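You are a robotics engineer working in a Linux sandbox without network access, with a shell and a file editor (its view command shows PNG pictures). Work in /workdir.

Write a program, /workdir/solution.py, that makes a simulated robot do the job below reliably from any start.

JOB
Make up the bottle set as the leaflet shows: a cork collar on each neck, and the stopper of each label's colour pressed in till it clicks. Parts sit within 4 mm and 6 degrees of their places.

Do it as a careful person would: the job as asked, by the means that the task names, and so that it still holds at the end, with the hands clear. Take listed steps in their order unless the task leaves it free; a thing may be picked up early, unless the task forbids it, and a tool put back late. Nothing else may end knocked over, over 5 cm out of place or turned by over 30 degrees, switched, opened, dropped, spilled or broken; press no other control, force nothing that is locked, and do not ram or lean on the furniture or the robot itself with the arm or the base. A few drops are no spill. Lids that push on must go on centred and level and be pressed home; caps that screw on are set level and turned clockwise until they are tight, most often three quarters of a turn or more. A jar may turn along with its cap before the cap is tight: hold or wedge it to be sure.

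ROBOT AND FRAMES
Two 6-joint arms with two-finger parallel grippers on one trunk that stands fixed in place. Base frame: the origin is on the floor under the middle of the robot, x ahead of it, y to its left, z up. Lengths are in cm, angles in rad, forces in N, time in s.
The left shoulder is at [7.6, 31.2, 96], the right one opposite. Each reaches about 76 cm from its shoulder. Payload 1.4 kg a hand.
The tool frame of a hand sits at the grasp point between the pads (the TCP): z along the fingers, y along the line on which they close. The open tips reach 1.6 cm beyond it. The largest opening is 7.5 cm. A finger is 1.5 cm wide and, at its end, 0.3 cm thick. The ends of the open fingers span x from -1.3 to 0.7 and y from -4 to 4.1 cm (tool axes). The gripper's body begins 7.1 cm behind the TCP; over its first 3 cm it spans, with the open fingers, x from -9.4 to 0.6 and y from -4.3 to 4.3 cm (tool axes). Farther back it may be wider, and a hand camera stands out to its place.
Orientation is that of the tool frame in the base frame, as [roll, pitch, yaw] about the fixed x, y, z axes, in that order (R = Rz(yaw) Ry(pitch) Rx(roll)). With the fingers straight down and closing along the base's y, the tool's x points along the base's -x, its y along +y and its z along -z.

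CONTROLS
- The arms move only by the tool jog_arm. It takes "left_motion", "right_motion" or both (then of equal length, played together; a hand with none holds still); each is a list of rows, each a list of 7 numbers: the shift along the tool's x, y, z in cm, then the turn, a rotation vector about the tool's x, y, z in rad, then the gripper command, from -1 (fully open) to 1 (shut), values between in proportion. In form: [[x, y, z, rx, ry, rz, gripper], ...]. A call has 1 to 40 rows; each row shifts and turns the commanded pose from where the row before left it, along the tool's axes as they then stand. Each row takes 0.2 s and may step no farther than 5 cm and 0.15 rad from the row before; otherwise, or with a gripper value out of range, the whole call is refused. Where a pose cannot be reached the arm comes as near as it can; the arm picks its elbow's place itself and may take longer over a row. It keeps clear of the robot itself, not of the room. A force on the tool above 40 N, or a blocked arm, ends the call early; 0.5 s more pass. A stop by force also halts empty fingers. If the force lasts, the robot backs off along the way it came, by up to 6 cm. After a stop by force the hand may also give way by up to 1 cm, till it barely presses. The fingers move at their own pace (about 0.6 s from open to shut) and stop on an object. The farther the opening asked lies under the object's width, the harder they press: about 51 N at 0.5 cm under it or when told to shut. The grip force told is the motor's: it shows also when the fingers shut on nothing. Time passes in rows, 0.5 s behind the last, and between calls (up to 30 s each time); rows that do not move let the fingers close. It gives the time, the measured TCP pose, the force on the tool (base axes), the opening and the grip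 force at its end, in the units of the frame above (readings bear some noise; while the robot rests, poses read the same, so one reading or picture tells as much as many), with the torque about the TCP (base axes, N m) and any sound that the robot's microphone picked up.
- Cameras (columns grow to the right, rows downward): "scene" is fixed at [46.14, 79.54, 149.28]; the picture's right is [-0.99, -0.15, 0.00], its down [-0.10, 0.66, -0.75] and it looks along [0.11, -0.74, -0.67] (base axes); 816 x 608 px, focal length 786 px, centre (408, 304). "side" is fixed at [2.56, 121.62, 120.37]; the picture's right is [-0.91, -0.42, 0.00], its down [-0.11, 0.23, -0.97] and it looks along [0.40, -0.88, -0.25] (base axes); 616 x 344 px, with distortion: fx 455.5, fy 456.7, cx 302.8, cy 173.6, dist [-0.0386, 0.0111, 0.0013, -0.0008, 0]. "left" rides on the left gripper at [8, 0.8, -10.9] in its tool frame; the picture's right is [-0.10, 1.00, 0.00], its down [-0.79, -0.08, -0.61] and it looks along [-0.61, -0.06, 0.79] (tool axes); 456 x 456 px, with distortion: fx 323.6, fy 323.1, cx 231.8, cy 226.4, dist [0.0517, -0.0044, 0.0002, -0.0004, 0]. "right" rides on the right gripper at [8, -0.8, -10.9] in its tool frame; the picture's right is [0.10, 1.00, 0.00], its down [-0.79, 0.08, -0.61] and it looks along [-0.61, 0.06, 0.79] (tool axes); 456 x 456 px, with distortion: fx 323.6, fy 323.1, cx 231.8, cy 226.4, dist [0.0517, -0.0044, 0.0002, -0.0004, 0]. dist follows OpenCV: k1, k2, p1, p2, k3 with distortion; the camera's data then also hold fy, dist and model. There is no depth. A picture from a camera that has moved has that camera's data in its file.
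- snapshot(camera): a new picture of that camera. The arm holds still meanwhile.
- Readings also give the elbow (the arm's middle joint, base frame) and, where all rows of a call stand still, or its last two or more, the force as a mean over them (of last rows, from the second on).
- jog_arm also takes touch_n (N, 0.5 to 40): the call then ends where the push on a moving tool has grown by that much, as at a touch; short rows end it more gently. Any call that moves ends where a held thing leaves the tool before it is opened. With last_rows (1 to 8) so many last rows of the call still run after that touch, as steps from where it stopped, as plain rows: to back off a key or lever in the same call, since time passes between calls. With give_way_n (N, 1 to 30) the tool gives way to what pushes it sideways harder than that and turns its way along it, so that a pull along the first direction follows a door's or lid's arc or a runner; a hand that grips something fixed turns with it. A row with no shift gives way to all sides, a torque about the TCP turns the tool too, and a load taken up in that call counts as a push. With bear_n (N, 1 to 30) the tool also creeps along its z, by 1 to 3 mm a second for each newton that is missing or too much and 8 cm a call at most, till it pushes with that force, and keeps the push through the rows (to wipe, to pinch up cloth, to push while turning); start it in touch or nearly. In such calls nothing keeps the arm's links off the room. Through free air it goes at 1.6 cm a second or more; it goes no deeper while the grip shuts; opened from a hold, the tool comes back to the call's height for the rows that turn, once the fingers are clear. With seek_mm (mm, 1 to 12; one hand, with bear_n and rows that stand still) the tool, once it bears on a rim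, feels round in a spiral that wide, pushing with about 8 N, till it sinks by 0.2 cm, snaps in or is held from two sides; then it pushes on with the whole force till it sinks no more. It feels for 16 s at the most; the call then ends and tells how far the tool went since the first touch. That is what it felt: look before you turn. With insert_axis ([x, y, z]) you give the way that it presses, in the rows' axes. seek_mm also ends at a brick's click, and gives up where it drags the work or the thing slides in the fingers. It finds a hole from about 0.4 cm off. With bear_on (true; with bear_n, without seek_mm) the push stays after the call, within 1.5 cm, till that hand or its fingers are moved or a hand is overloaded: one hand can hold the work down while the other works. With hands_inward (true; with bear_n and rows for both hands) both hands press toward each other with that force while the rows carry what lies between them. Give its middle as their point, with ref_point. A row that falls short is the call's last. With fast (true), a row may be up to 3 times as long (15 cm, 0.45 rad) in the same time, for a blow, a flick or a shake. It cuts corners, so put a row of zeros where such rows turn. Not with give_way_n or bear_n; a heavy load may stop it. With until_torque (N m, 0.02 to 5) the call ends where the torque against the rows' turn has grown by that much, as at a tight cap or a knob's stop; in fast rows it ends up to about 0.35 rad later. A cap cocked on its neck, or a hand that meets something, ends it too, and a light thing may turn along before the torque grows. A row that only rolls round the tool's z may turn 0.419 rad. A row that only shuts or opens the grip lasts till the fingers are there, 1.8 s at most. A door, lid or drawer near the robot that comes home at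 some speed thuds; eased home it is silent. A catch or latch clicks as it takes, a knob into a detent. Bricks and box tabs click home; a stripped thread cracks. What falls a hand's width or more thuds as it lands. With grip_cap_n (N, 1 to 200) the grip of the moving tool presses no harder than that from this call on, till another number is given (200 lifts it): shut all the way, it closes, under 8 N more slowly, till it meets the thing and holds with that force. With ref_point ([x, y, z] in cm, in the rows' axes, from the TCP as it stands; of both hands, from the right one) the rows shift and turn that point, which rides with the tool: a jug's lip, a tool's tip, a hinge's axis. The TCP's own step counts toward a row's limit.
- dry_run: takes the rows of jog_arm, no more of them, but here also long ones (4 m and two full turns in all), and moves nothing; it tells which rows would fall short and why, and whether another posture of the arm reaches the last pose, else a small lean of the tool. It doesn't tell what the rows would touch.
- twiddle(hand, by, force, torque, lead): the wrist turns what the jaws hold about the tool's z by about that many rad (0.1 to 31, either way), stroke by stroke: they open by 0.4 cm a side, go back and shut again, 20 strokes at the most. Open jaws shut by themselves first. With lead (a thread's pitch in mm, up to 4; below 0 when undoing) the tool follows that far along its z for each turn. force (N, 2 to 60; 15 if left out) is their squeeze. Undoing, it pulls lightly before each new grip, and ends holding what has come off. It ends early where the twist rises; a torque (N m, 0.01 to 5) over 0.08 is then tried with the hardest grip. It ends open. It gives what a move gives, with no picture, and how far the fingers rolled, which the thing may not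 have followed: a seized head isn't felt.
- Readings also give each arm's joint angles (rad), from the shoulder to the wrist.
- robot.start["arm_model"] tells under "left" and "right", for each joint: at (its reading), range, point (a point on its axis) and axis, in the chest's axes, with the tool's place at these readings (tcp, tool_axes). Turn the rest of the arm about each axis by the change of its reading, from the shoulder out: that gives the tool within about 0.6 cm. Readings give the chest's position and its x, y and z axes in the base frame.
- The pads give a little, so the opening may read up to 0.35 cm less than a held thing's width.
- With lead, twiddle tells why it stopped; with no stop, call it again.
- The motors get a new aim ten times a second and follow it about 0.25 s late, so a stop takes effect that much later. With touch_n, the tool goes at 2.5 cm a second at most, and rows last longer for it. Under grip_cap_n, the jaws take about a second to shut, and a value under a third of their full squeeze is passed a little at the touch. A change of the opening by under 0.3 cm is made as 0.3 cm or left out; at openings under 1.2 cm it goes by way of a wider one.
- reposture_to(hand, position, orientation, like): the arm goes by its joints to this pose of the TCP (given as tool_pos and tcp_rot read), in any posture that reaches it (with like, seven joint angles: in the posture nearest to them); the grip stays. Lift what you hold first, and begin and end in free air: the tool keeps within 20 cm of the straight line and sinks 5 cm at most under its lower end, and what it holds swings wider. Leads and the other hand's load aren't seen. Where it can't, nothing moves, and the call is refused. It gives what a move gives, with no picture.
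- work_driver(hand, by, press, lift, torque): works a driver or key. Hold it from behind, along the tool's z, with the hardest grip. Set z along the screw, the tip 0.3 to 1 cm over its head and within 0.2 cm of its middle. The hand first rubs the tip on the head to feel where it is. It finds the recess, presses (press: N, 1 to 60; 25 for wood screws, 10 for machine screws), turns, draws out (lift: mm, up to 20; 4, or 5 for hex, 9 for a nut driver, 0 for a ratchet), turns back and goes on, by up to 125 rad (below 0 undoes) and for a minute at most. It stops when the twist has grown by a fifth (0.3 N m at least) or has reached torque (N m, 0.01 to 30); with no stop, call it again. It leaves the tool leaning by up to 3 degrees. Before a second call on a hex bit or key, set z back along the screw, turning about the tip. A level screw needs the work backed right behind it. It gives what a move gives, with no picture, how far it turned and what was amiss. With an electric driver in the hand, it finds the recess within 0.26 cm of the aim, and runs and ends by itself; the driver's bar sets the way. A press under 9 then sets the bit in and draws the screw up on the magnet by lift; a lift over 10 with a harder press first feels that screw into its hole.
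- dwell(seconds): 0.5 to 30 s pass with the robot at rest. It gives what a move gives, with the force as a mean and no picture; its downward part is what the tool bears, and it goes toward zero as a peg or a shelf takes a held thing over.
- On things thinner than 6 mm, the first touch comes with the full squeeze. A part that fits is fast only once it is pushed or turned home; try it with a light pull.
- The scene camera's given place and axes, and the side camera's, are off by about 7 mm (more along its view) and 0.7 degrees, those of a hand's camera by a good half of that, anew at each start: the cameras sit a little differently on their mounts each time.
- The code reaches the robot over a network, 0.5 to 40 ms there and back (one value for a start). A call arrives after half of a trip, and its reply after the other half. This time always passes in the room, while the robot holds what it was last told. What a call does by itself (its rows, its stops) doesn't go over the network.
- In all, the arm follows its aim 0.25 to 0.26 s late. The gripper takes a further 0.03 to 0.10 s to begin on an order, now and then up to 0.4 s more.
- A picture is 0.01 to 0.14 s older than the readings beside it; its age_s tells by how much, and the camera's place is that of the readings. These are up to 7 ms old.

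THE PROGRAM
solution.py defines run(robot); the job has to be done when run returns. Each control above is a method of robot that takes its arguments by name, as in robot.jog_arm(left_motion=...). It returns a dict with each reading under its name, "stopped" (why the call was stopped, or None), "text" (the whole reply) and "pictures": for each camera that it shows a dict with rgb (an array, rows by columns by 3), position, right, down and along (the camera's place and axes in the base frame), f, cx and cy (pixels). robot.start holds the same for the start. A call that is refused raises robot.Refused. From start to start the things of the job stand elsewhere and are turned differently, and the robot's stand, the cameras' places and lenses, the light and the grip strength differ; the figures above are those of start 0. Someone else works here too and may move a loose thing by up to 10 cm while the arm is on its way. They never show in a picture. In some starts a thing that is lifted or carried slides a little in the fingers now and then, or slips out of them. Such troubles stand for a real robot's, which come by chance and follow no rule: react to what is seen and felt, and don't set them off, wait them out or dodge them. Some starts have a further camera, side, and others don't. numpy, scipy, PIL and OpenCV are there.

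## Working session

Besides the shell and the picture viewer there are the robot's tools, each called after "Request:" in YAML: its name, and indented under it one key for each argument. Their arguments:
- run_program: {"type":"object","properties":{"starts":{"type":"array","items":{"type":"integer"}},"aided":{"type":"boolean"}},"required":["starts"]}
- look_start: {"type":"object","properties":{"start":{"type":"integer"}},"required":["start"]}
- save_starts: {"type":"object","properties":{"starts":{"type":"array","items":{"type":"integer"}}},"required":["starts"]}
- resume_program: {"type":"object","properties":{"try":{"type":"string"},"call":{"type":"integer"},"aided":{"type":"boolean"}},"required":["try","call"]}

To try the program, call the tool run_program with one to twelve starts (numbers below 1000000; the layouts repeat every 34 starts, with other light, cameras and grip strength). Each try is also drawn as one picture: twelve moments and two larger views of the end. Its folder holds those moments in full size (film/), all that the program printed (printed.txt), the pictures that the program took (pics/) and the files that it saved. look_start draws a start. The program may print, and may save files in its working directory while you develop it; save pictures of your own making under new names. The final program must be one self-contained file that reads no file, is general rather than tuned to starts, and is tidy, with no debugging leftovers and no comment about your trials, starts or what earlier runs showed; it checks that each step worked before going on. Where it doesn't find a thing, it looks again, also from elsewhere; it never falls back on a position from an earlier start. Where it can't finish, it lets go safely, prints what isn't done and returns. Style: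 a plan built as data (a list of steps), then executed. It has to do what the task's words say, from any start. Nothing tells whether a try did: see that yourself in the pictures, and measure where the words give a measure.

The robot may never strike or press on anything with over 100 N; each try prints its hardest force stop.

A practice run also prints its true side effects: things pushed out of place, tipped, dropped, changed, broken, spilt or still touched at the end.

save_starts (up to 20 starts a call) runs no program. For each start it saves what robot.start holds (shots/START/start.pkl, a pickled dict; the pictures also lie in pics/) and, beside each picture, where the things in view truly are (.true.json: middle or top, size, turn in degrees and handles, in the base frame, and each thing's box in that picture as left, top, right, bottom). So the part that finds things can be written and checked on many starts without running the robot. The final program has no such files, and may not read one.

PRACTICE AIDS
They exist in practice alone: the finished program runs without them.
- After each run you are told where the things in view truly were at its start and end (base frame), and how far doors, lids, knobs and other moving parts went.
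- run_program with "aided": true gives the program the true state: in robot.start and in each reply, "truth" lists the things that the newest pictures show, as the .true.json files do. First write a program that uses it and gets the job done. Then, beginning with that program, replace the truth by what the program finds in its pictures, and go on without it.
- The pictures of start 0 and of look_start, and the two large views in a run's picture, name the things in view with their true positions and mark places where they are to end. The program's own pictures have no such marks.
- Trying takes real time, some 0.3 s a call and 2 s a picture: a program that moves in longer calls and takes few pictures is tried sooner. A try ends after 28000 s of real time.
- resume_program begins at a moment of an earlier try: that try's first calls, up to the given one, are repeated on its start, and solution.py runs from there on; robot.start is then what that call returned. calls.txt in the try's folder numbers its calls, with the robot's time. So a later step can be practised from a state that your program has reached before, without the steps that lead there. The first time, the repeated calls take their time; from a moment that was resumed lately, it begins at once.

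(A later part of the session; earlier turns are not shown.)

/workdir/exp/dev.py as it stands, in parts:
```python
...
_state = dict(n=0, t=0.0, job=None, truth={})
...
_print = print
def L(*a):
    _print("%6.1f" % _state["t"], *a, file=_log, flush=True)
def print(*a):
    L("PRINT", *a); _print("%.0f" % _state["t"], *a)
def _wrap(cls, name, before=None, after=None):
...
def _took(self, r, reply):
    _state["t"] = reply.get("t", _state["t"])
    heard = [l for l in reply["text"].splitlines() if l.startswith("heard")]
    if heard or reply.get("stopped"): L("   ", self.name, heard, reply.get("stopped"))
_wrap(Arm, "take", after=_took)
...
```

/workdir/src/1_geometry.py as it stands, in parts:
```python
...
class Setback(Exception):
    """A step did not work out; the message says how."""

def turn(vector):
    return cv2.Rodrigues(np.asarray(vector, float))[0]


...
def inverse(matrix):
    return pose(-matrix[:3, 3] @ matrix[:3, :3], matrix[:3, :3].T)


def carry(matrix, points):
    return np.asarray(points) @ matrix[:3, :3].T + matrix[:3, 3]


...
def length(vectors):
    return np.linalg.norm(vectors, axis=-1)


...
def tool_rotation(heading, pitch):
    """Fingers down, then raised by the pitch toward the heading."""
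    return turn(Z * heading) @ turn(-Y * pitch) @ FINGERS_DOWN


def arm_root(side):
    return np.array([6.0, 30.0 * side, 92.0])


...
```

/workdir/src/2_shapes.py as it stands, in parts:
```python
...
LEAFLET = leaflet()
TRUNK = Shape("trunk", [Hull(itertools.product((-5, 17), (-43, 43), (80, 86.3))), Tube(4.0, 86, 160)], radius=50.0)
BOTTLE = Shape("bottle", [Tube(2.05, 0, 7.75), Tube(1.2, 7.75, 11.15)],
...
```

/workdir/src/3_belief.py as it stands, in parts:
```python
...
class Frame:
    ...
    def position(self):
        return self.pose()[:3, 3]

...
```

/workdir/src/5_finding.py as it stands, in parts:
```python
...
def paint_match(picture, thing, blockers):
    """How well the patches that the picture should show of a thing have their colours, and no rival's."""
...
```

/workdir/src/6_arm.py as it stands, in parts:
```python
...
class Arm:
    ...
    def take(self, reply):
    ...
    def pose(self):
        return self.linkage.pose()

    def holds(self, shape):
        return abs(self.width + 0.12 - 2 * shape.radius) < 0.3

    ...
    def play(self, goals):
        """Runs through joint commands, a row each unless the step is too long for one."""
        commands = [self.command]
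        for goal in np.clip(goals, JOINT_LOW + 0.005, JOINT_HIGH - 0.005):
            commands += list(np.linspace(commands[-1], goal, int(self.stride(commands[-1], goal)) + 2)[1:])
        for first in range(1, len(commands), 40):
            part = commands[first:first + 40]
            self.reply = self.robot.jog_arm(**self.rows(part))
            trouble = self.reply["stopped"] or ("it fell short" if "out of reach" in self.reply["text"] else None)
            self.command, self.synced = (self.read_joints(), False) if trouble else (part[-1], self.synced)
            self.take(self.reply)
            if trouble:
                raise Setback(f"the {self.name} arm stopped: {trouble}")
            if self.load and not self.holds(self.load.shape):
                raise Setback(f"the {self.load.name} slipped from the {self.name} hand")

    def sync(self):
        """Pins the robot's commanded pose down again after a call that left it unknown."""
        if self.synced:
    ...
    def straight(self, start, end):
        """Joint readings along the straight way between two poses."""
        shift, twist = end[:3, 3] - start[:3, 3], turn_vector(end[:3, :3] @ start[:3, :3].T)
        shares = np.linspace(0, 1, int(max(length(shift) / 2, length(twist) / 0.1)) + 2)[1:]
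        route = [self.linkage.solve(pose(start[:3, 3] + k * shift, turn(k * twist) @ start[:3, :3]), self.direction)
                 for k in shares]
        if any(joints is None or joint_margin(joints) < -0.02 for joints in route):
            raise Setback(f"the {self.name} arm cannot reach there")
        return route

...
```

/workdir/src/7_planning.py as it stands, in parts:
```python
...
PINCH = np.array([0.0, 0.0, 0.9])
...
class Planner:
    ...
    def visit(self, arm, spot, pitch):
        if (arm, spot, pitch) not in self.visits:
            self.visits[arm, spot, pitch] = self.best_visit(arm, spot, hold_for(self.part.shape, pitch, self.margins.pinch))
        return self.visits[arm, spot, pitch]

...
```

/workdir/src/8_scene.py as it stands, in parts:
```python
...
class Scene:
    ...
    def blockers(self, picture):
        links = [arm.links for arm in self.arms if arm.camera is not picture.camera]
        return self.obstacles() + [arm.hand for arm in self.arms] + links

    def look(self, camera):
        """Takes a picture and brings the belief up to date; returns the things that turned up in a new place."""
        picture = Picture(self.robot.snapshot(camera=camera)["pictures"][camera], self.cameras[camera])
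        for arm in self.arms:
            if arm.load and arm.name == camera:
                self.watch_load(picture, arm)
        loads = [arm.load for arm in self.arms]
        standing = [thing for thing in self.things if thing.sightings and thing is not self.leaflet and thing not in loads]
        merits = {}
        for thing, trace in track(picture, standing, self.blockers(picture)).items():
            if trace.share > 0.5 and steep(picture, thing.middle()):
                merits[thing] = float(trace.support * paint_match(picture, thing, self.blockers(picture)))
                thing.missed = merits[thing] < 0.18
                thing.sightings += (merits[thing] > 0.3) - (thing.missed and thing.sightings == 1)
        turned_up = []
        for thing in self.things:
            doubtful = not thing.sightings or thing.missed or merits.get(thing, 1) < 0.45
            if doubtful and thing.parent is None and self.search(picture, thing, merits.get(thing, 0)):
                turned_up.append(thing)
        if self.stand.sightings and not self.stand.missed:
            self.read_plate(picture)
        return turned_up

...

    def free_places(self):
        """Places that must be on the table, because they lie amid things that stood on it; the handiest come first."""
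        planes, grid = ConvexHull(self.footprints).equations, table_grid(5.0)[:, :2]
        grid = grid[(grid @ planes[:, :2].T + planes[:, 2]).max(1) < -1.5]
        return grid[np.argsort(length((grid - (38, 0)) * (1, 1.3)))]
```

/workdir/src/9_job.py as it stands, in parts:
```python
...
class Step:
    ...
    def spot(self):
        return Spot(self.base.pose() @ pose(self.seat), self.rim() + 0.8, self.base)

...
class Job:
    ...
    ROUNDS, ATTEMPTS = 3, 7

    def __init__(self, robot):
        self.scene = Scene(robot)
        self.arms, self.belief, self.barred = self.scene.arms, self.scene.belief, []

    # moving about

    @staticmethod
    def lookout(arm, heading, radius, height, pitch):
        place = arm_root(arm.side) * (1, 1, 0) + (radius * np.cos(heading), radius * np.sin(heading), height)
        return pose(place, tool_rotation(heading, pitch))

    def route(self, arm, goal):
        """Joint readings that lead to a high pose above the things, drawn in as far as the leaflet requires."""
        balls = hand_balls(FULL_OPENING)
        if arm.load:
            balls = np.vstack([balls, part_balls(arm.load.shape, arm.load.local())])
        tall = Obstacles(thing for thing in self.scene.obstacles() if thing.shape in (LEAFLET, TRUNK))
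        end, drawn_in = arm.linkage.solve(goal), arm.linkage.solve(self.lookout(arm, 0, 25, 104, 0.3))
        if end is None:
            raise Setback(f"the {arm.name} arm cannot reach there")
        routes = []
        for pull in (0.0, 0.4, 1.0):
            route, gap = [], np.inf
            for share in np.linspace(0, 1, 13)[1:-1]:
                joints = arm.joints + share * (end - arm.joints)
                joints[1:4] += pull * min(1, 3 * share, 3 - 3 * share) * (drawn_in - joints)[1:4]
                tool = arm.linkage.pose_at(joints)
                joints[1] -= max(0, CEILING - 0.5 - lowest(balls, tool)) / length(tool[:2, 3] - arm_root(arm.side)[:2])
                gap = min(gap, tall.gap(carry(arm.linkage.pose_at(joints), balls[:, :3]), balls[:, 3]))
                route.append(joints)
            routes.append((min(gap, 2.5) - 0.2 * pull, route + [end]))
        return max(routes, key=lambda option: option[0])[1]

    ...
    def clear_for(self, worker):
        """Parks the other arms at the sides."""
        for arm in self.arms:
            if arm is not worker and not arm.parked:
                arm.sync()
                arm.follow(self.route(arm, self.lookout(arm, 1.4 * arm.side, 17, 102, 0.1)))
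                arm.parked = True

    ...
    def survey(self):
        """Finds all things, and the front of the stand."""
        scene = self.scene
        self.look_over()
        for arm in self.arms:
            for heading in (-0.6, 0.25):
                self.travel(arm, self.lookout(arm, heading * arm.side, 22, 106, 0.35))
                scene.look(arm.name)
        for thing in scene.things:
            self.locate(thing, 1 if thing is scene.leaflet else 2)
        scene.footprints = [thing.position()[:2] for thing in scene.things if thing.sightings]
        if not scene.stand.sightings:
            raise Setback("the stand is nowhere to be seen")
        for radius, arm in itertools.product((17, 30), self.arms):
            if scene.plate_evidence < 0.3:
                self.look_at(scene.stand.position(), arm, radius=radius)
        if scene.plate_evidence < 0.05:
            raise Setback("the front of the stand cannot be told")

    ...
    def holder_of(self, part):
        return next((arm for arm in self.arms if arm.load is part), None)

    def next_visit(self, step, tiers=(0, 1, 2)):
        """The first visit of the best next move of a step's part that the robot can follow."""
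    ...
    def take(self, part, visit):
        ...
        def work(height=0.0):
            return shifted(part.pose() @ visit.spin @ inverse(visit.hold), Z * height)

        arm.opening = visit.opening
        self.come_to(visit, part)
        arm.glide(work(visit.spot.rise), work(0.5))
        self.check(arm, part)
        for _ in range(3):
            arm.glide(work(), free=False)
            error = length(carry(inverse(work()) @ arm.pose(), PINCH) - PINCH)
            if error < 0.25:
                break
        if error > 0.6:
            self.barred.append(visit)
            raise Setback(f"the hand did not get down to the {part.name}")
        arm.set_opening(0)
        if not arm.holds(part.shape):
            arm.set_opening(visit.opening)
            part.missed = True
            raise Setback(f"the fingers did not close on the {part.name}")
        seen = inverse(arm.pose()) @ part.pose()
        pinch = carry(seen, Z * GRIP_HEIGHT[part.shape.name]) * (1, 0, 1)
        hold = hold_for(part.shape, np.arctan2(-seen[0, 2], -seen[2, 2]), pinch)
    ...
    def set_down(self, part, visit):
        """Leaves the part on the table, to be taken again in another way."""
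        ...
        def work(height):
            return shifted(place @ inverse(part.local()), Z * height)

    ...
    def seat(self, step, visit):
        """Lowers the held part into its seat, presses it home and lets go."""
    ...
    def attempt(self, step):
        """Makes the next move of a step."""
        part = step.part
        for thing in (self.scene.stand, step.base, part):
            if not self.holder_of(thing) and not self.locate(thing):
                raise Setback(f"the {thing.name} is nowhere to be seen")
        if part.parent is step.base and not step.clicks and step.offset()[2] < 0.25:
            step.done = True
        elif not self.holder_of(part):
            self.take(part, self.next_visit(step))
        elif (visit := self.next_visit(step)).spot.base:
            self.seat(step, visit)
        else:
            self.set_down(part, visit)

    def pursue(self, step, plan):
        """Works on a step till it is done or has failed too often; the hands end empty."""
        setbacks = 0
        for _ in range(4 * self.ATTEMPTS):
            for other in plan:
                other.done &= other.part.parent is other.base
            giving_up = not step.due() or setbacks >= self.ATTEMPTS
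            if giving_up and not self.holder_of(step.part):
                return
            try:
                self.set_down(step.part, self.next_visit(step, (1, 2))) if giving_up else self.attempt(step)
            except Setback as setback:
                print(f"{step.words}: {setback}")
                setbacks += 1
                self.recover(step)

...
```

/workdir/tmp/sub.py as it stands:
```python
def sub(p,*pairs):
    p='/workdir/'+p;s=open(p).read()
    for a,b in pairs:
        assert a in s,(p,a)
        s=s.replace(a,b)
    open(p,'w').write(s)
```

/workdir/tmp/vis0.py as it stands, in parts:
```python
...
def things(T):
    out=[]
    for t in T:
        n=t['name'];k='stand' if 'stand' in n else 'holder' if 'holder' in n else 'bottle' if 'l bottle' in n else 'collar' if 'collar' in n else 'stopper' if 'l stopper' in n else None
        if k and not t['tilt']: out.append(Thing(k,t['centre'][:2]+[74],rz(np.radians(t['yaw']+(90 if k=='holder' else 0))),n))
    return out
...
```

View /workdir/tmp/a.png

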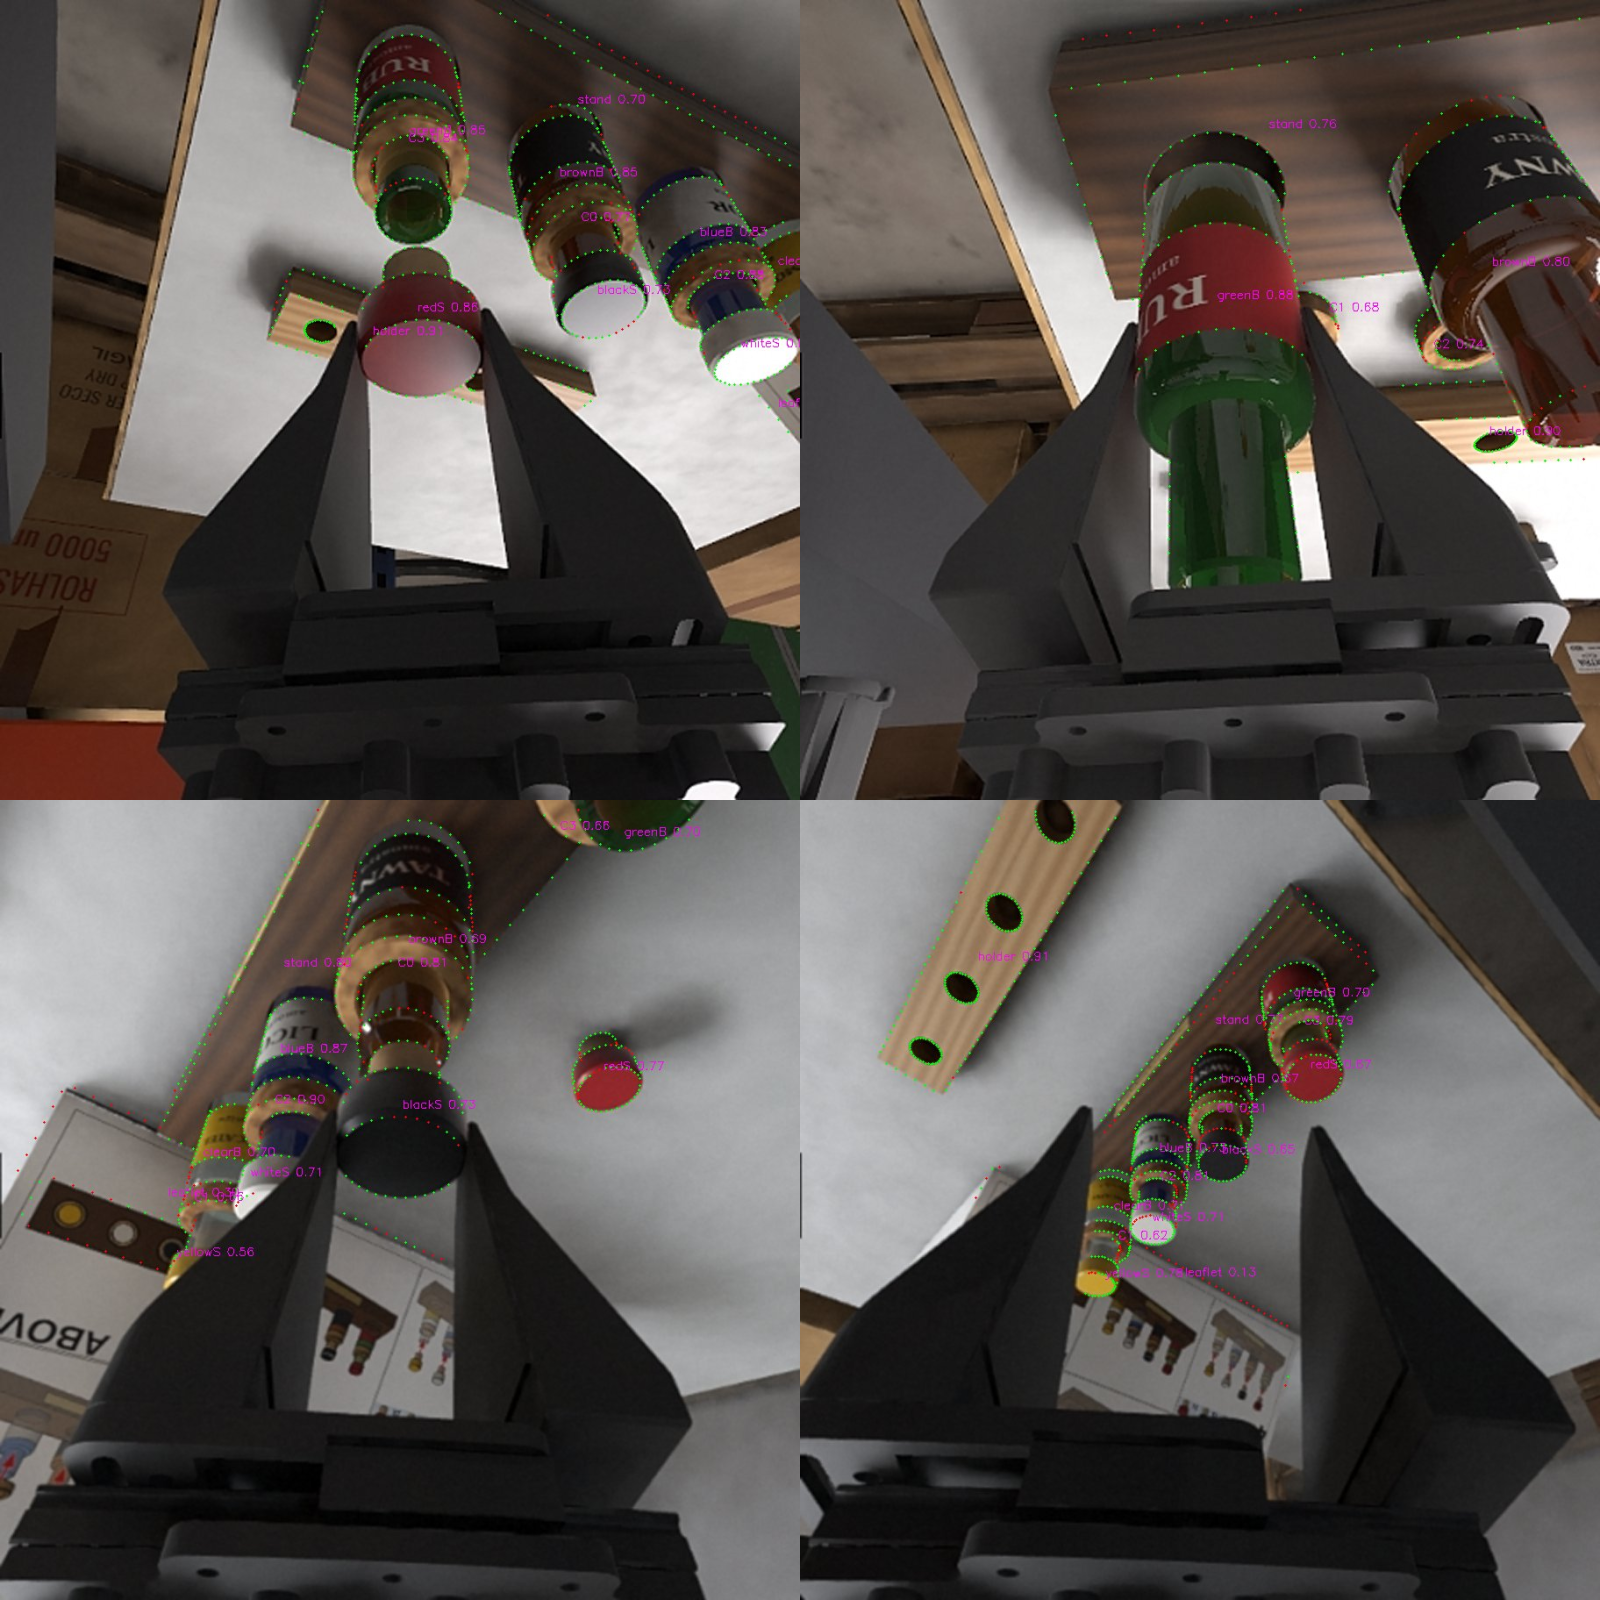

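```bash
cd /workdir; python3 - <<'E'
import sys;sys.path.insert(0,'/workdir/tmp')
from sub import sub
sub('src/8_scene.py',
('''                merits[thing] = float(trace.support * paint_match(picture, thing, self.blockers(picture)))
''','''                paint = paint_match(picture, thing, self.blockers(picture))
                merits[thing] = float(trace.support * (max(paint, trace.support) if thing.sightings >= 2 else paint))
'''),
('''    def free_places(self):''','''    def width(self, side):
        """How far out to one side the room is known to be free: over the robot's platform and round the things."""
        return max([44.0] + [side * y + 10 for _, y in self.footprints])

    def free_places(self):'''),
('''        if self.stand.sightings and not self.stand.missed:
''','''        self.footprints += [thing.position()[:2] for thing in merits if thing.sightings == 2 and thing.parent is None]
        if self.stand.sightings and not self.stand.missed:
'''))
sub('src/9_job.py',
('''    @staticmethod
    def lookout(arm, heading, radius, height, pitch):
        place = arm_root(arm.side) * (1, 1, 0) + (radius * np.cos(heading), radius * np.sin(heading), height)
        return pose(place, tool_rotation(heading, pitch))
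''','''    def lookout(self, arm, heading, radius, height, pitch):
        """A high pose that faces a heading; the arm swings outward only as far as the room is known to be free."""
        room = self.scene.width(arm.side) - abs(arm_root(arm.side)[1]) - 4
        swing = arm.side * min(arm.side * heading, np.arcsin(min(room / (radius + 14), 1)))
        place = arm_root(arm.side) * (1, 1, 0) + (radius * np.cos(swing), radius * np.sin(swing), height)
        return pose(place, tool_rotation(heading, pitch))
'''),
("self.lookout(arm, 1.4 * arm.side, 17, 102, 0.1)","self.lookout(arm, 0.6 * arm.side, 16, 103, 0.05)"),
("        scene.footprints = [thing.position()[:2] for thing in scene.things if thing.sightings]\n",""),
('''            error = length(carry(inverse(work()) @ arm.pose(), PINCH) - PINCH)
            if error < 0.25:
                break
        if error > 0.6:
            self.barred.append(visit)
''','''            error = length((carry(arm.pose(), PINCH) - carry(work(), PINCH)) * (0.55, 0.55, 1))
            if error < 0.27:
                break
        if error > 0.6:
            self.barred.append(visit)
'''),
('''        elif not self.holder_of(part):
            self.take(part, self.next_visit(step))
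        elif (visit := self.next_visit(step)).spot.base:
            self.seat(step, visit)
        else:
            self.set_down(part, visit)
''','''        else:
            self.pay(self.next_visit(step), step)

    def pay(self, visit, step):
        """Takes, seats or sets down the part; a visit that stops the arm is not tried again."""
        try:
            if not visit.arm.load:
                self.take(step.part, visit)
            elif visit.spot.base:
                self.seat(step, visit)
            else:
                self.set_down(step.part, visit)
        except Obstruction:
            self.barred.append(visit)
            raise
'''),
('''            self.barred.append(visit)
            raise Setback(f"the hand did not get down''','''            raise Obstruction(f"the hand did not get down'''),
('''        self.barred.append(visit)
        raise Setback(f"the {part.name} does not find''','''        raise Obstruction(f"the {part.name} does not find'''),
("self.set_down(step.part, self.next_visit(step, (1, 2))) if giving_up","self.pay(self.next_visit(step, (1, 2)), step) if giving_up"),
('raise Setback(f"the {arm.name} arm cannot','raise Obstruction(f"the {arm.name} arm cannot'),
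)
sub('src/1_geometry.py',('''def turn(vector):''','''class Obstruction(Setback):
    """An arm could not go the way that was chosen for it."""


def turn(vector):'''))
sub('src/6_arm.py',('''            if trouble:
                raise Setback(f"the {self.name} arm stopped: {trouble}")
            if self.load and not self.holds(self.load.shape):
                raise Setback(f"the {self.load.name} slipped from the {self.name} hand")
''','''            if self.load and not self.holds(self.load.shape):
                raise Setback(f"the {self.load.name} slipped from the {self.name} hand")
            if trouble:
                raise Obstruction(f"the {self.name} arm stopped: {trouble}")
'''),('raise Setback(f"the {self.name} arm cannot','raise Obstruction(f"the {self.name} arm cannot'))
sub('src/2_shapes.py',("(-5, 17), (-43, 43), (80, 86.3)","(-5, 18), (-44, 44), (80, 87.5)"))
sub('exp/dev.py',('''    if heard or reply.get("stopped"): L(''','''    if "out of reach" in reply["text"] or reply.get("stopped"): L("TEXT", reply["text"][:400].replace("\\n", " | "))
    if heard or reply.get("stopped"): L('''),
('''def print(*a):
    L("PRINT", *a); _print("%.0f" % _state["t"], *a)''','''def print(*a):
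    L("PRINT", *a); _print("%.0f" % _state["t"], " ".join(map(str, a)).split(": ", 1)[-1][:70])'''))
E
./build.sh exp/dev.py
```

```text
1844 solution.py
```

Request:
run_program:
  starts: [11,9,26,12,22,1,2,3]
  aided: true

```text
start 11: the program ran to its end; ended at 470 s after 346 calls; force stops 0; side effects: none; picture: runs/015_start11/film.png
truly, at the start (base frame, cm): bottle stand middle [43.7, 20.4, 75.5], turned -88.0 degrees; green trial bottle middle [32.2, 35.5, 79.6], turned -21.0 degrees; cork neck collar middle [32.1, 4.8, 74.6], turned -8.0 degrees; brown trial bottle middle [55.3, 34.4, 79.6], turned -48.0 degrees; cork neck collar middle [40.0, -10.9, 74.6], turned -157.0 degrees; blue trial bottle middle [38.3, 53.3, 79.6], turned -25.0 degrees; cork neck collar middle [28.8, -14.4, 74.6], turned -3.0 degrees; clear trial bottle middle [32.1, 20.9, 79.6], turned 133.0 degrees; cork neck collar middle [57.6, 13.6, 74.6], turned 34.0 degrees; red trial stopper middle [51.9, 5.8, 75.7], turned 178.0 degrees; black trial stopper middle [54.9, 20.6, 75.7], turned 150.0 degrees; white trial stopper middle [27.5, 28.2, 75.7], turned 171.0 degrees; yellow trial stopper middle [53.4, -13.7, 75.7], turned 103.0 degrees; stopper holder middle [40.0, -3.5, 75.2], turned -90.0 degrees
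truly, at the end (base frame, cm): bottle stand middle [43.6, 20.4, 75.5], turned -88.0 degrees; green trial bottle middle [43.2, 31.9, 80.4], turned -30.0 degrees; cork neck collar middle [43.4, 24.2, 83.2], turned 24.0 degrees; brown trial bottle middle [43.4, 24.2, 80.4], turned -47.0 degrees; cork neck collar middle [43.6, 16.6, 83.2], turned -116.0 degrees; blue trial bottle middle [43.7, 16.7, 80.4], turned -53.0 degrees; cork neck collar middle [44.1, 9.0, 83.2], turned 27.0 degrees; clear trial bottle middle [44.1, 9.0, 80.4], turned 124.0 degrees; cork neck collar middle [43.2, 31.9, 83.2], turned 75.0 degrees; red trial stopper middle [43.2, 31.9, 85.8], turned 171.0 degrees; black trial stopper middle [43.4, 24.2, 85.8], turned -168.0 degrees; white trial stopper middle [43.7, 16.7, 85.8], turned -148.0 degrees; yellow trial stopper middle [44.1, 9.0, 85.8], turned 125.0 degrees
end t=470 looks=82 cpu=63

start 9: the program ran to its end; ended at 535 s after 378 calls; force stops 0; side effects: none; picture: runs/015_start9/film.png
truly, at the start (base frame, cm): bottle stand middle [56.3, 13.9, 75.5], turned 88.0 degrees; green trial bottle middle [60.4, 53.2, 79.6], turned -37.0 degrees; cork neck collar middle [37.3, -20.1, 74.6], turned -103.0 degrees; brown trial bottle middle [43.4, 37.2, 79.6], turned -50.0 degrees; cork neck collar middle [42.8, -5.5, 74.6], turned 170.0 degrees; blue trial bottle middle [45.9, 24.2, 79.6], turned 157.0 degrees; cork neck collar middle [60.6, -5.8, 74.6], turned 7.0 degrees; clear trial bottle middle [70.0, 28.5, 79.6], turned 158.0 degrees; cork neck collar middle [50.1, -28.4, 74.6], turned 107.0 degrees; red trial stopper middle [58.0, -28.6, 75.7], turned 146.0 degrees; black trial stopper middle [66.8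, -1.6, 75.7], turned -104.0 degrees; white trial stopper middle [42.9, 5.2, 75.7], turned -164.0 degrees; yellow trial stopper middle [42.8, 12.2, 75.7], turned 90.0 degrees; stopper holder middle [50.0, -13.5, 75.2], turned -90.0 degrees
truly, at the end (base frame, cm): bottle stand middle [56.4, 13.9, 75.5], turned 88.0 degrees; green trial bottle middle [55.9, 2.5, 80.4], turned -79.0 degrees; cork neck collar middle [56.2, 10.1, 83.2], turned -41.0 degrees; brown trial bottle middle [56.2, 10.2, 80.4], turned -101.0 degrees; cork neck collar middle [56.7, 25.2, 83.2], turned -152.0 degrees; blue trial bottle middle [56.6, 17.7, 80.4], turned 164.0 degrees; cork neck collar middle [56.7, 17.7, 83.2], turned -4.0 degrees; clear trial bottle middle [56.8, 25.3, 80.4], turned 155.0 degrees; cork neck collar middle [55.8, 2.5, 83.2], turned 145.0 degrees; red trial stopper middle [55.9, 2.5, 85.8], turned -176.0 degrees; black trial stopper middle [56.2, 10.2, 85.8], turned -96.0 degrees; white trial stopper middle [56.6, 17.7, 85.8], turned -146.0 degrees; yellow trial stopper middle [56.8, 25.3, 85.8], turned 109.0 degrees
end t=535 looks=90 cpu=76

start 26: the program ran to its end; ended at 482 s after 346 calls; force stops 0; side effects: none; picture: runs/015_start26/film.png
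truly, at the start (base frame, cm): bottle stand middle [43.0, 20.0, 75.5], turned -90.0 degrees; green trial bottle middle [32.9, 32.1, 79.6], turned 77.0 degrees; cork neck collar middle [33.0, -13.3, 74.6], turned -97.0 degrees; brown trial bottle middle [31.6, 21.7, 79.6], turned 8.0 degrees; cork neck collar middle [44.8, -11.4, 74.6], turned -53.0 degrees; blue trial bottle middle [59.6, 21.2, 79.6], turned 72.0 degrees; cork neck collar middle [33.0, 6.9, 74.6], turned 71.0 degrees; clear trial bottle middle [31.5, 42.4, 79.6], turned 107.0 degrees; cork neck collar middle [53.9, 5.8, 74.6], turned -60.0 degrees; red trial stopper middle [47.1, -23.5, 75.7], turned 92.0 degrees; black trial stopper middle [25.6, 13.9, 75.7], turned -67.0 degrees; white trial stopper middle [24.2, -12.0, 75.7], turned 38.0 degrees; yellow trial stopper middle [39.9, -19.8, 75.7], turned -49.0 degrees; stopper holder middle [40.0, -3.5, 75.2], turned -90.0 degrees
truly, at the end (base frame, cm): bottle stand middle [43.0, 20.0, 75.5], turned -90.0 degrees; green trial bottle middle [43.0, 31.4, 80.4], turned 69.0 degrees; cork neck collar middle [43.0, 8.7, 83.2], turned -76.0 degrees; brown trial bottle middle [42.9, 23.8, 80.4], turned 28.0 degrees; cork neck collar middle [42.9, 16.3, 83.2], turned -23.0 degrees; blue trial bottle middle [42.9, 16.2, 80.4], turned 32.0 degrees; cork neck collar middle [42.9, 31.5, 83.2], turned 165.0 degrees; clear trial bottle middle [43.0, 8.6, 80.4], turned 47.0 degrees; cork neck collar middle [43.0, 23.7, 83.2], turned -79.0 degrees; red trial stopper middle [43.0, 31.4, 85.8], turned 152.0 degrees; black trial stopper middle [42.9, 23.8, 85.8], turned 13.0 degrees; white trial stopper middle [42.9, 16.2, 85.8], turned -83.0 degrees; yellow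 trial stopper middle [43.0, 8.6, 85.8], turned -19.0 degrees
end t=482 looks=82 cpu=73

start 12: the program ran to its end; ended at 541 s after 391 calls; force stops 0; side effects: none; picture: runs/015_start12/film.png
truly, at the start (base frame, cm): bottle stand middle [42.2, 12.0, 75.5], turned -11.0 degrees; green trial bottle middle [52.9, 28.1, 79.6], turned 78.0 degrees; cork neck collar middle [54.0, -29.1, 74.6], turned 11.0 degrees; brown trial bottle middle [29.2, 30.8, 79.6], turned 27.0 degrees; cork neck collar middle [30.1, -7.9, 74.6], turned 128.0 degrees; blue trial bottle middle [40.0, 50.6, 79.6], turned -120.0 degrees; cork neck collar middle [38.6, -41.4, 74.6], turned -124.0 degrees; clear trial bottle middle [59.4, 36.8, 79.6], turned 46.0 degrees; cork neck collar middle [44.9, -8.1, 74.6], turned -78.0 degrees; red trial stopper middle [33.9, -34.1, 75.7], turned 38.0 degrees; black trial stopper middle [47.1, -1.1, 75.7], turned 110.0 degrees; white trial stopper middle [54.2, -21.6, 75.7], turned 117.0 degrees; yellow trial stopper middle [42.7, -13.7, 75.4], turned 175.0 degrees; stopper holder middle [35.2, -19.3, 75.2], turned -85.0 degrees; leaflet middle [72.7, -6.0, 87.3], turned -92.0 degrees
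truly, at the end (base frame, cm): bottle stand middle [42.1, 12.1, 75.5], turned -11.0 degrees; green trial bottle middle [30.9, 14.3, 80.4], turned 48.0 degrees; cork neck collar middle [46.0, 11.4, 83.2], turned 61.0 degrees; brown trial bottle middle [38.3, 12.8, 80.4], turned -2.0 degrees; cork neck collar middle [30.9, 14.3, 83.2], turned 158.0 degrees; blue trial bottle middle [45.9, 11.3, 80.4], turned -171.0 degrees; cork neck collar middle [53.3, 9.9, 83.2], turned -65.0 degrees; clear trial bottle middle [53.3, 10.0, 80.4], turned -4.0 degrees; cork neck collar middle [38.4, 12.8, 83.2], turned -28.0 degrees; red trial stopper middle [30.9, 14.3, 85.8], turned 127.0 degrees; black trial stopper middle [38.3, 12.8, 85.8], turned 129.0 degrees; white trial stopper middle [45.9, 11.3, 85.8], turned 146.0 degrees; yellow trial stopper middle [53.3, 10.0, 85.8], turned 101.0 degrees; stopper holder middle [35.2, -19.3, 75.2], turned -85.0 degrees
109 the clear bottle does not find its way in
end t=541 looks=92 cpu=71

start 22: the program ran to its end; ended at 599 s after 404 calls; force stops 0; side effects: none; picture: runs/015_start22/film.png
truly, at the start (base frame, cm): bottle stand middle [35.7, 9.8, 75.5], turned 18.0 degrees; green trial bottle middle [47.0, 26.3, 79.6], turned -12.0 degrees; cork neck collar middle [47.6, -9.8, 74.6], turned -50.0 degrees; brown trial bottle middle [44.5, 41.9, 79.6], turned 1.0 degrees; cork neck collar middle [39.4, -7.3, 74.6], turned 9.0 degrees; blue trial bottle middle [31.6, 27.5, 79.6], turned -148.0 degrees; cork neck collar middle [40.6, -26.7, 74.6], turned 9.0 degrees; clear trial bottle middle [35.8, 38.3, 79.6], turned 1.0 degrees; cork neck collar middle [28.7, -30.7, 74.6], turned 5.0 degrees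; red trial stopper middle [35.1, -37.8, 75.7], turned -127.0 degrees; black trial stopper middle [49.3, -16.3, 75.4], turned -125.0 degrees; white trial stopper middle [28.7, -10.5, 75.7], turned 148.0 degrees; yellow trial stopper middle [47.7, -35.4, 75.7], turned -172.0 degrees; stopper holder middle [35.0, -18.5, 75.2], turned -90.0 degrees; leaflet middle [64.5, 10.5, 87.3], turned -91.0 degrees
truly, at the end (base frame, cm): bottle stand middle [35.7, 9.8, 75.5], turned 18.0 degrees; green trial bottle middle [24.8, 6.3, 80.4], turned 5.0 degrees; cork neck collar middle [39.3, 11.1, 83.2], turned -23.0 degrees; brown trial bottle middle [32.1, 8.6, 80.4], turned -90.0 degrees; cork neck collar middle [46.5, 13.3, 83.2], turned 39.0 degrees; blue trial bottle middle [39.2, 11.0, 80.4], turned -110.0 degrees; cork neck collar middle [32.1, 8.7, 83.2], turned 66.0 degrees; clear trial bottle middle [46.5, 13.4, 80.4], turned -30.0 degrees; cork neck collar middle [24.7, 6.3, 83.2], turned 125.0 degrees; red trial stopper middle [24.8, 6.3, 85.8], turned -48.0 degrees; black trial stopper middle [32.1, 8.6, 85.8], turned -97.0 degrees; white trial stopper middle [39.2, 11.0, 85.8], turned 176.0 degrees; yellow trial stopper middle [46.5, 13.4, 85.8], turned -112.0 degrees; stopper holder middle [35.0, -18.5, 75.2], turned -90.0 degrees
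96 the blue bottle slipped from the left hand
end t=599 looks=95 cpu=109

start 1: the program ran to its end; ended at 543 s after 379 calls; force stops 0; side effects: none; picture: runs/015_start1/film.png
truly, at the start (base frame, cm): bottle stand middle [33.8, 9.8, 75.5], turned 18.0 degrees; green trial bottle middle [33.9, 25.6, 79.6], turned 107.0 degrees; cork neck collar middle [21.9, -7.6, 74.6], turned -136.0 degrees; brown trial bottle middle [38.6, -13.6, 79.6], turned 17.0 degrees; cork neck collar middle [50.9, -12.5, 74.6], turned 45.0 degrees; blue trial bottle middle [46.7, 23.5, 79.6], turned 109.0 degrees; cork neck collar middle [37.1, -43.6, 74.6], turned 96.0 degrees; clear trial bottle middle [27.2, 42.6, 79.6], turned 18.0 degrees; cork neck collar middle [46.1, -34.2, 74.6], turned 34.0 degrees; red trial stopper middle [55.2, -33.1, 75.7], turned 61.0 degrees; black trial stopper middle [28.7, -47.9, 75.7], turned 172.0 degrees; white trial stopper middle [32.7, -34.9, 75.7], turned 121.0 degrees; yellow trial stopper middle [54.2, -5.6, 75.7], turned -49.0 degrees; stopper holder middle [35.0, -23.5, 75.2], turned -90.0 degrees
truly, at the end (base frame, cm): bottle stand middle [33.8, 9.9, 75.5], turned 18.0 degrees; green trial bottle middle [22.9, 6.4, 80.4], turned 134.0 degrees; cork neck collar middle [44.7, 13.5, 83.2], turned -98.0 degrees; brown trial bottle middle [30.2, 8.7, 80.4], turned -109.0 degrees; cork neck collar middle [37.3, 11.1, 83.2], turned 73.0 degrees; blue trial bottle middle [37.3, 11.2, 80.4], turned 102.0 degrees; cork neck collar middle [22.9, 6.4, 83.2], turned 144.0 degrees; clear trial bottle middle [44.6, 13.5, 80.4], turned -73.0 degrees; cork neck collar middle [30.2, 8.8, 83.2], turned 93.0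 degrees; red trial stopper middle [22.9, 6.4, 85.8], turned 129.0 degrees; black trial stopper middle [30.2, 8.7, 85.8], turned -80.0 degrees; white trial stopper middle [37.3, 11.2, 85.8], turned -151.0 degrees; yellow trial stopper middle [44.6, 13.5, 85.8], turned -21.0 degrees; stopper holder middle [35.0, -23.5, 75.2], turned -90.0 degrees
110 the brown bottle slipped from the right hand
130 the brown bottle is not where it was
139 the holder is not where it was
305 the red stopper is not where it was
424 the holder is not where it was
end t=543 looks=85 cpu=87

start 2: the program ran to its end; ended at 3409 s after 2302 calls; force stops 0; side effects: none; picture: runs/015_start2/film.png
truly, at the start (base frame, cm): bottle stand middle [49.9, 7.0, 75.5], turned 107.0 degrees; green trial bottle middle [55.3, 35.1, 79.6], turned -31.0 degrees; cork neck collar middle [31.5, -36.8, 74.6], turned -36.0 degrees; brown trial bottle middle [43.1, 35.2, 79.6], turned 114.0 degrees; cork neck collar middle [33.1, -20.6, 74.6], turned 89.0 degrees; blue trial bottle middle [35.1, 29.4, 79.6], turned 136.0 degrees; cork neck collar middle [63.7, -27.8, 74.6], turned -11.0 degrees; clear trial bottle middle [27.2, 22.5, 79.6], turned -35.0 degrees; cork neck collar middle [55.7, -20.3, 74.6], turned 68.0 degrees; red trial stopper middle [40.1, -29.7, 75.7], turned -68.0 degrees; black trial stopper middle [27.6, 5.5, 75.7], turned -162.0 degrees; white trial stopper middle [33.1, 5.4, 75.7], turned -164.0 degrees; yellow trial stopper middle [34.2, -2.7, 75.7], turned 74.0 degrees; stopper holder middle [40.0, -13.5, 75.2], turned -90.0 degrees
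truly, at the end (base frame, cm): bottle stand middle [49.9, 7.0, 75.5], turned 107.0 degrees; green trial bottle middle [53.3, -3.8, 80.4], turned -103.0 degrees; cork neck collar middle [53.4, -3.8, 83.2], turned 50.0 degrees; brown trial bottle middle [61.8, 29.8, 76.0], turned 103.0 degrees; cork neck collar middle [33.1, -20.6, 74.6], turned 89.0 degrees; blue trial bottle middle [35.1, 29.4, 79.6], turned 136.0 degrees; cork neck collar middle [63.7, -27.8, 74.6], turned -11.0 degrees; clear trial bottle middle [46.6, 17.9, 80.4], turned -67.0 degrees; cork neck collar middle [46.6, 18.0, 83.2], turned 86.0 degrees; red trial stopper middle [53.3, -3.8, 85.8], turned -41.0 degrees; black trial stopper middle [27.6, 5.5, 75.7], turned -162.0 degrees; white trial stopper middle [33.1, 5.4, 75.7], turned -164.0 degrees; yellow trial stopper middle [46.6, 17.9, 85.8], turned 90.0 degrees; stopper holder middle [40.0, -13.5, 75.2], turned -90.0 degrees
hand did not get down to the clear bottle
2476 the hand did not get down to the clear bottle
2491 the hand did not get down to the clear bottle
2508 the hand did not get down to the clear bottle
2526 the hand did not get down to the clear bottle
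2596 the hand did not get down to the brown bottle
2624 the hand did not get down to the brown bottle
2645 the brown bottle is not where it was
2671 the hand did not get down to the brown bottle
2676 no hand has a way for the brown bottle
2692 no hand has a way for the brown bottle
2709 no hand has a way for the brown bottle
2734 the hand did not get down to the blue bottle
2748 the hand did not get down to the blue bottle
2762 the hand did not get down to the blue bottle
2777 the hand did not get down to the blue bottle
2792 the hand did not get down to the blue bottle
2809 the hand did not get down to the blue bottle
2825 the hand did not get down to the blue bottle
2843 the hand did not get down to the clear bottle
2859 the hand did not get down to the clear bottle
2873 the hand did not get down to the clear bottle
2888 the hand did not get down to the clear bottle
2903 the hand did not get down to the clear bottle
2920 the hand did not get down to the clear bottle
2938 the hand did not get down to the clear bottle
2972 the hand did not get down to the brown bottle
3000 the hand did not get down to the brown bottle
3030 the hand did not get down to the brown bottle
3035 no hand has a way for the brown bottle
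3051 no hand has a way for the brown bottle
3067 no hand has a way for the brown bottle
3083 no hand has a way for the brown bottle
3109 the hand did not get down to the blue bottle
3123 the hand did not get down to the blue bottle
3136 the hand did not get down to the blue bottle
3152 the hand did not get down to the blue bottle
3167 the hand did not get down to the blue bottle
3183 the hand did not get down to the blue bottle
3200 the hand did not get down to the blue bottle
3218 the hand did not get down to the clear bottle
3233 the hand did not get down to the clear bottle
3247 the hand did not get down to the clear bottle
3262 the hand did not get down to the clear bottle
3367 the hand did not get down to the yellow stopper
3409 stand the brown bottle in its hole
3409 stand the blue bottle in its hole
3409 put a collar on the brown bottle
3409 put a collar on the blue bottle
3409 press the black stopper into the brown bottle
3409 press the white stopper into the blue bottle
end t=3409 looks=380 cpu=577

start 3: the program ran to its end; ended at 842 s after 598 calls; force stops 0; side effects: none; picture: runs/015_start3/film.png
truly, at the start (base frame, cm): bottle stand middle [48.7, 18.8, 75.5], turned -87.0 degrees; green trial bottle middle [37.4, 24.3, 79.6], turned -56.0 degrees; cork neck collar middle [67.0, 17.7, 74.6], turned 47.0 degrees; brown trial bottle middle [39.1, 40.1, 79.6], turned -68.0 degrees; cork neck collar middle [45.0, -27.5, 74.6], turned -94.0 degrees; blue trial bottle middle [59.6, 16.2, 79.6], turned 130.0 degrees; cork neck collar middle [72.4, -24.9, 74.6], turned 32.0 degrees; clear trial bottle middle [40.3, 51.9, 79.6], turned -150.0 degrees; cork neck collar middle [68.5, -12.3, 74.6], turned 49.0 degrees; red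 trial stopper middle [45.0, -15.6, 75.7], turned 69.0 degrees; black trial stopper middle [51.3, -18.6, 75.7], turned -74.0 degrees; white trial stopper middle [67.7, -5.7, 75.7], turned 162.0 degrees; yellow trial stopper middle [36.5, 10.4, 75.7], turned -173.0 degrees; stopper holder middle [50.0, -3.5, 75.2], turned -90.0 degrees
truly, at the end (base frame, cm): bottle stand middle [48.9, 18.8, 75.5], turned -87.0 degrees; green trial bottle middle [48.4, 30.2, 80.4], turned -45.0 degrees; cork neck collar middle [48.5, 30.3, 83.2], turned 118.0 degrees; brown trial bottle middle [48.7, 22.6, 80.4], turned -81.0 degrees; cork neck collar middle [49.4, 7.6, 83.2], turned -50.0 degrees; blue trial bottle middle [49.0, 15.0, 80.4], turned 89.0 degrees; cork neck collar middle [48.9, 14.9, 83.2], turned 91.0 degrees; clear trial bottle middle [49.3, 7.5, 80.4], turned 153.0 degrees; cork neck collar middle [48.5, 22.6, 83.2], turned 79.0 degrees; red trial stopper middle [48.4, 30.2, 85.8], turned 122.0 degrees; black trial stopper middle [48.7, 22.6, 85.8], turned -31.0 degrees; white trial stopper middle [49.0, 15.0, 85.8], turned -178.0 degrees; yellow trial stopper middle [49.3, 7.5, 85.8], turned -169.0 degrees
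399 the cork collar does not find its way in
464 the cork collar does not find its way in
524 the cork collar does not find its way in
600 the cork collar does not find its way in
end t=842 looks=114 cpu=87
```

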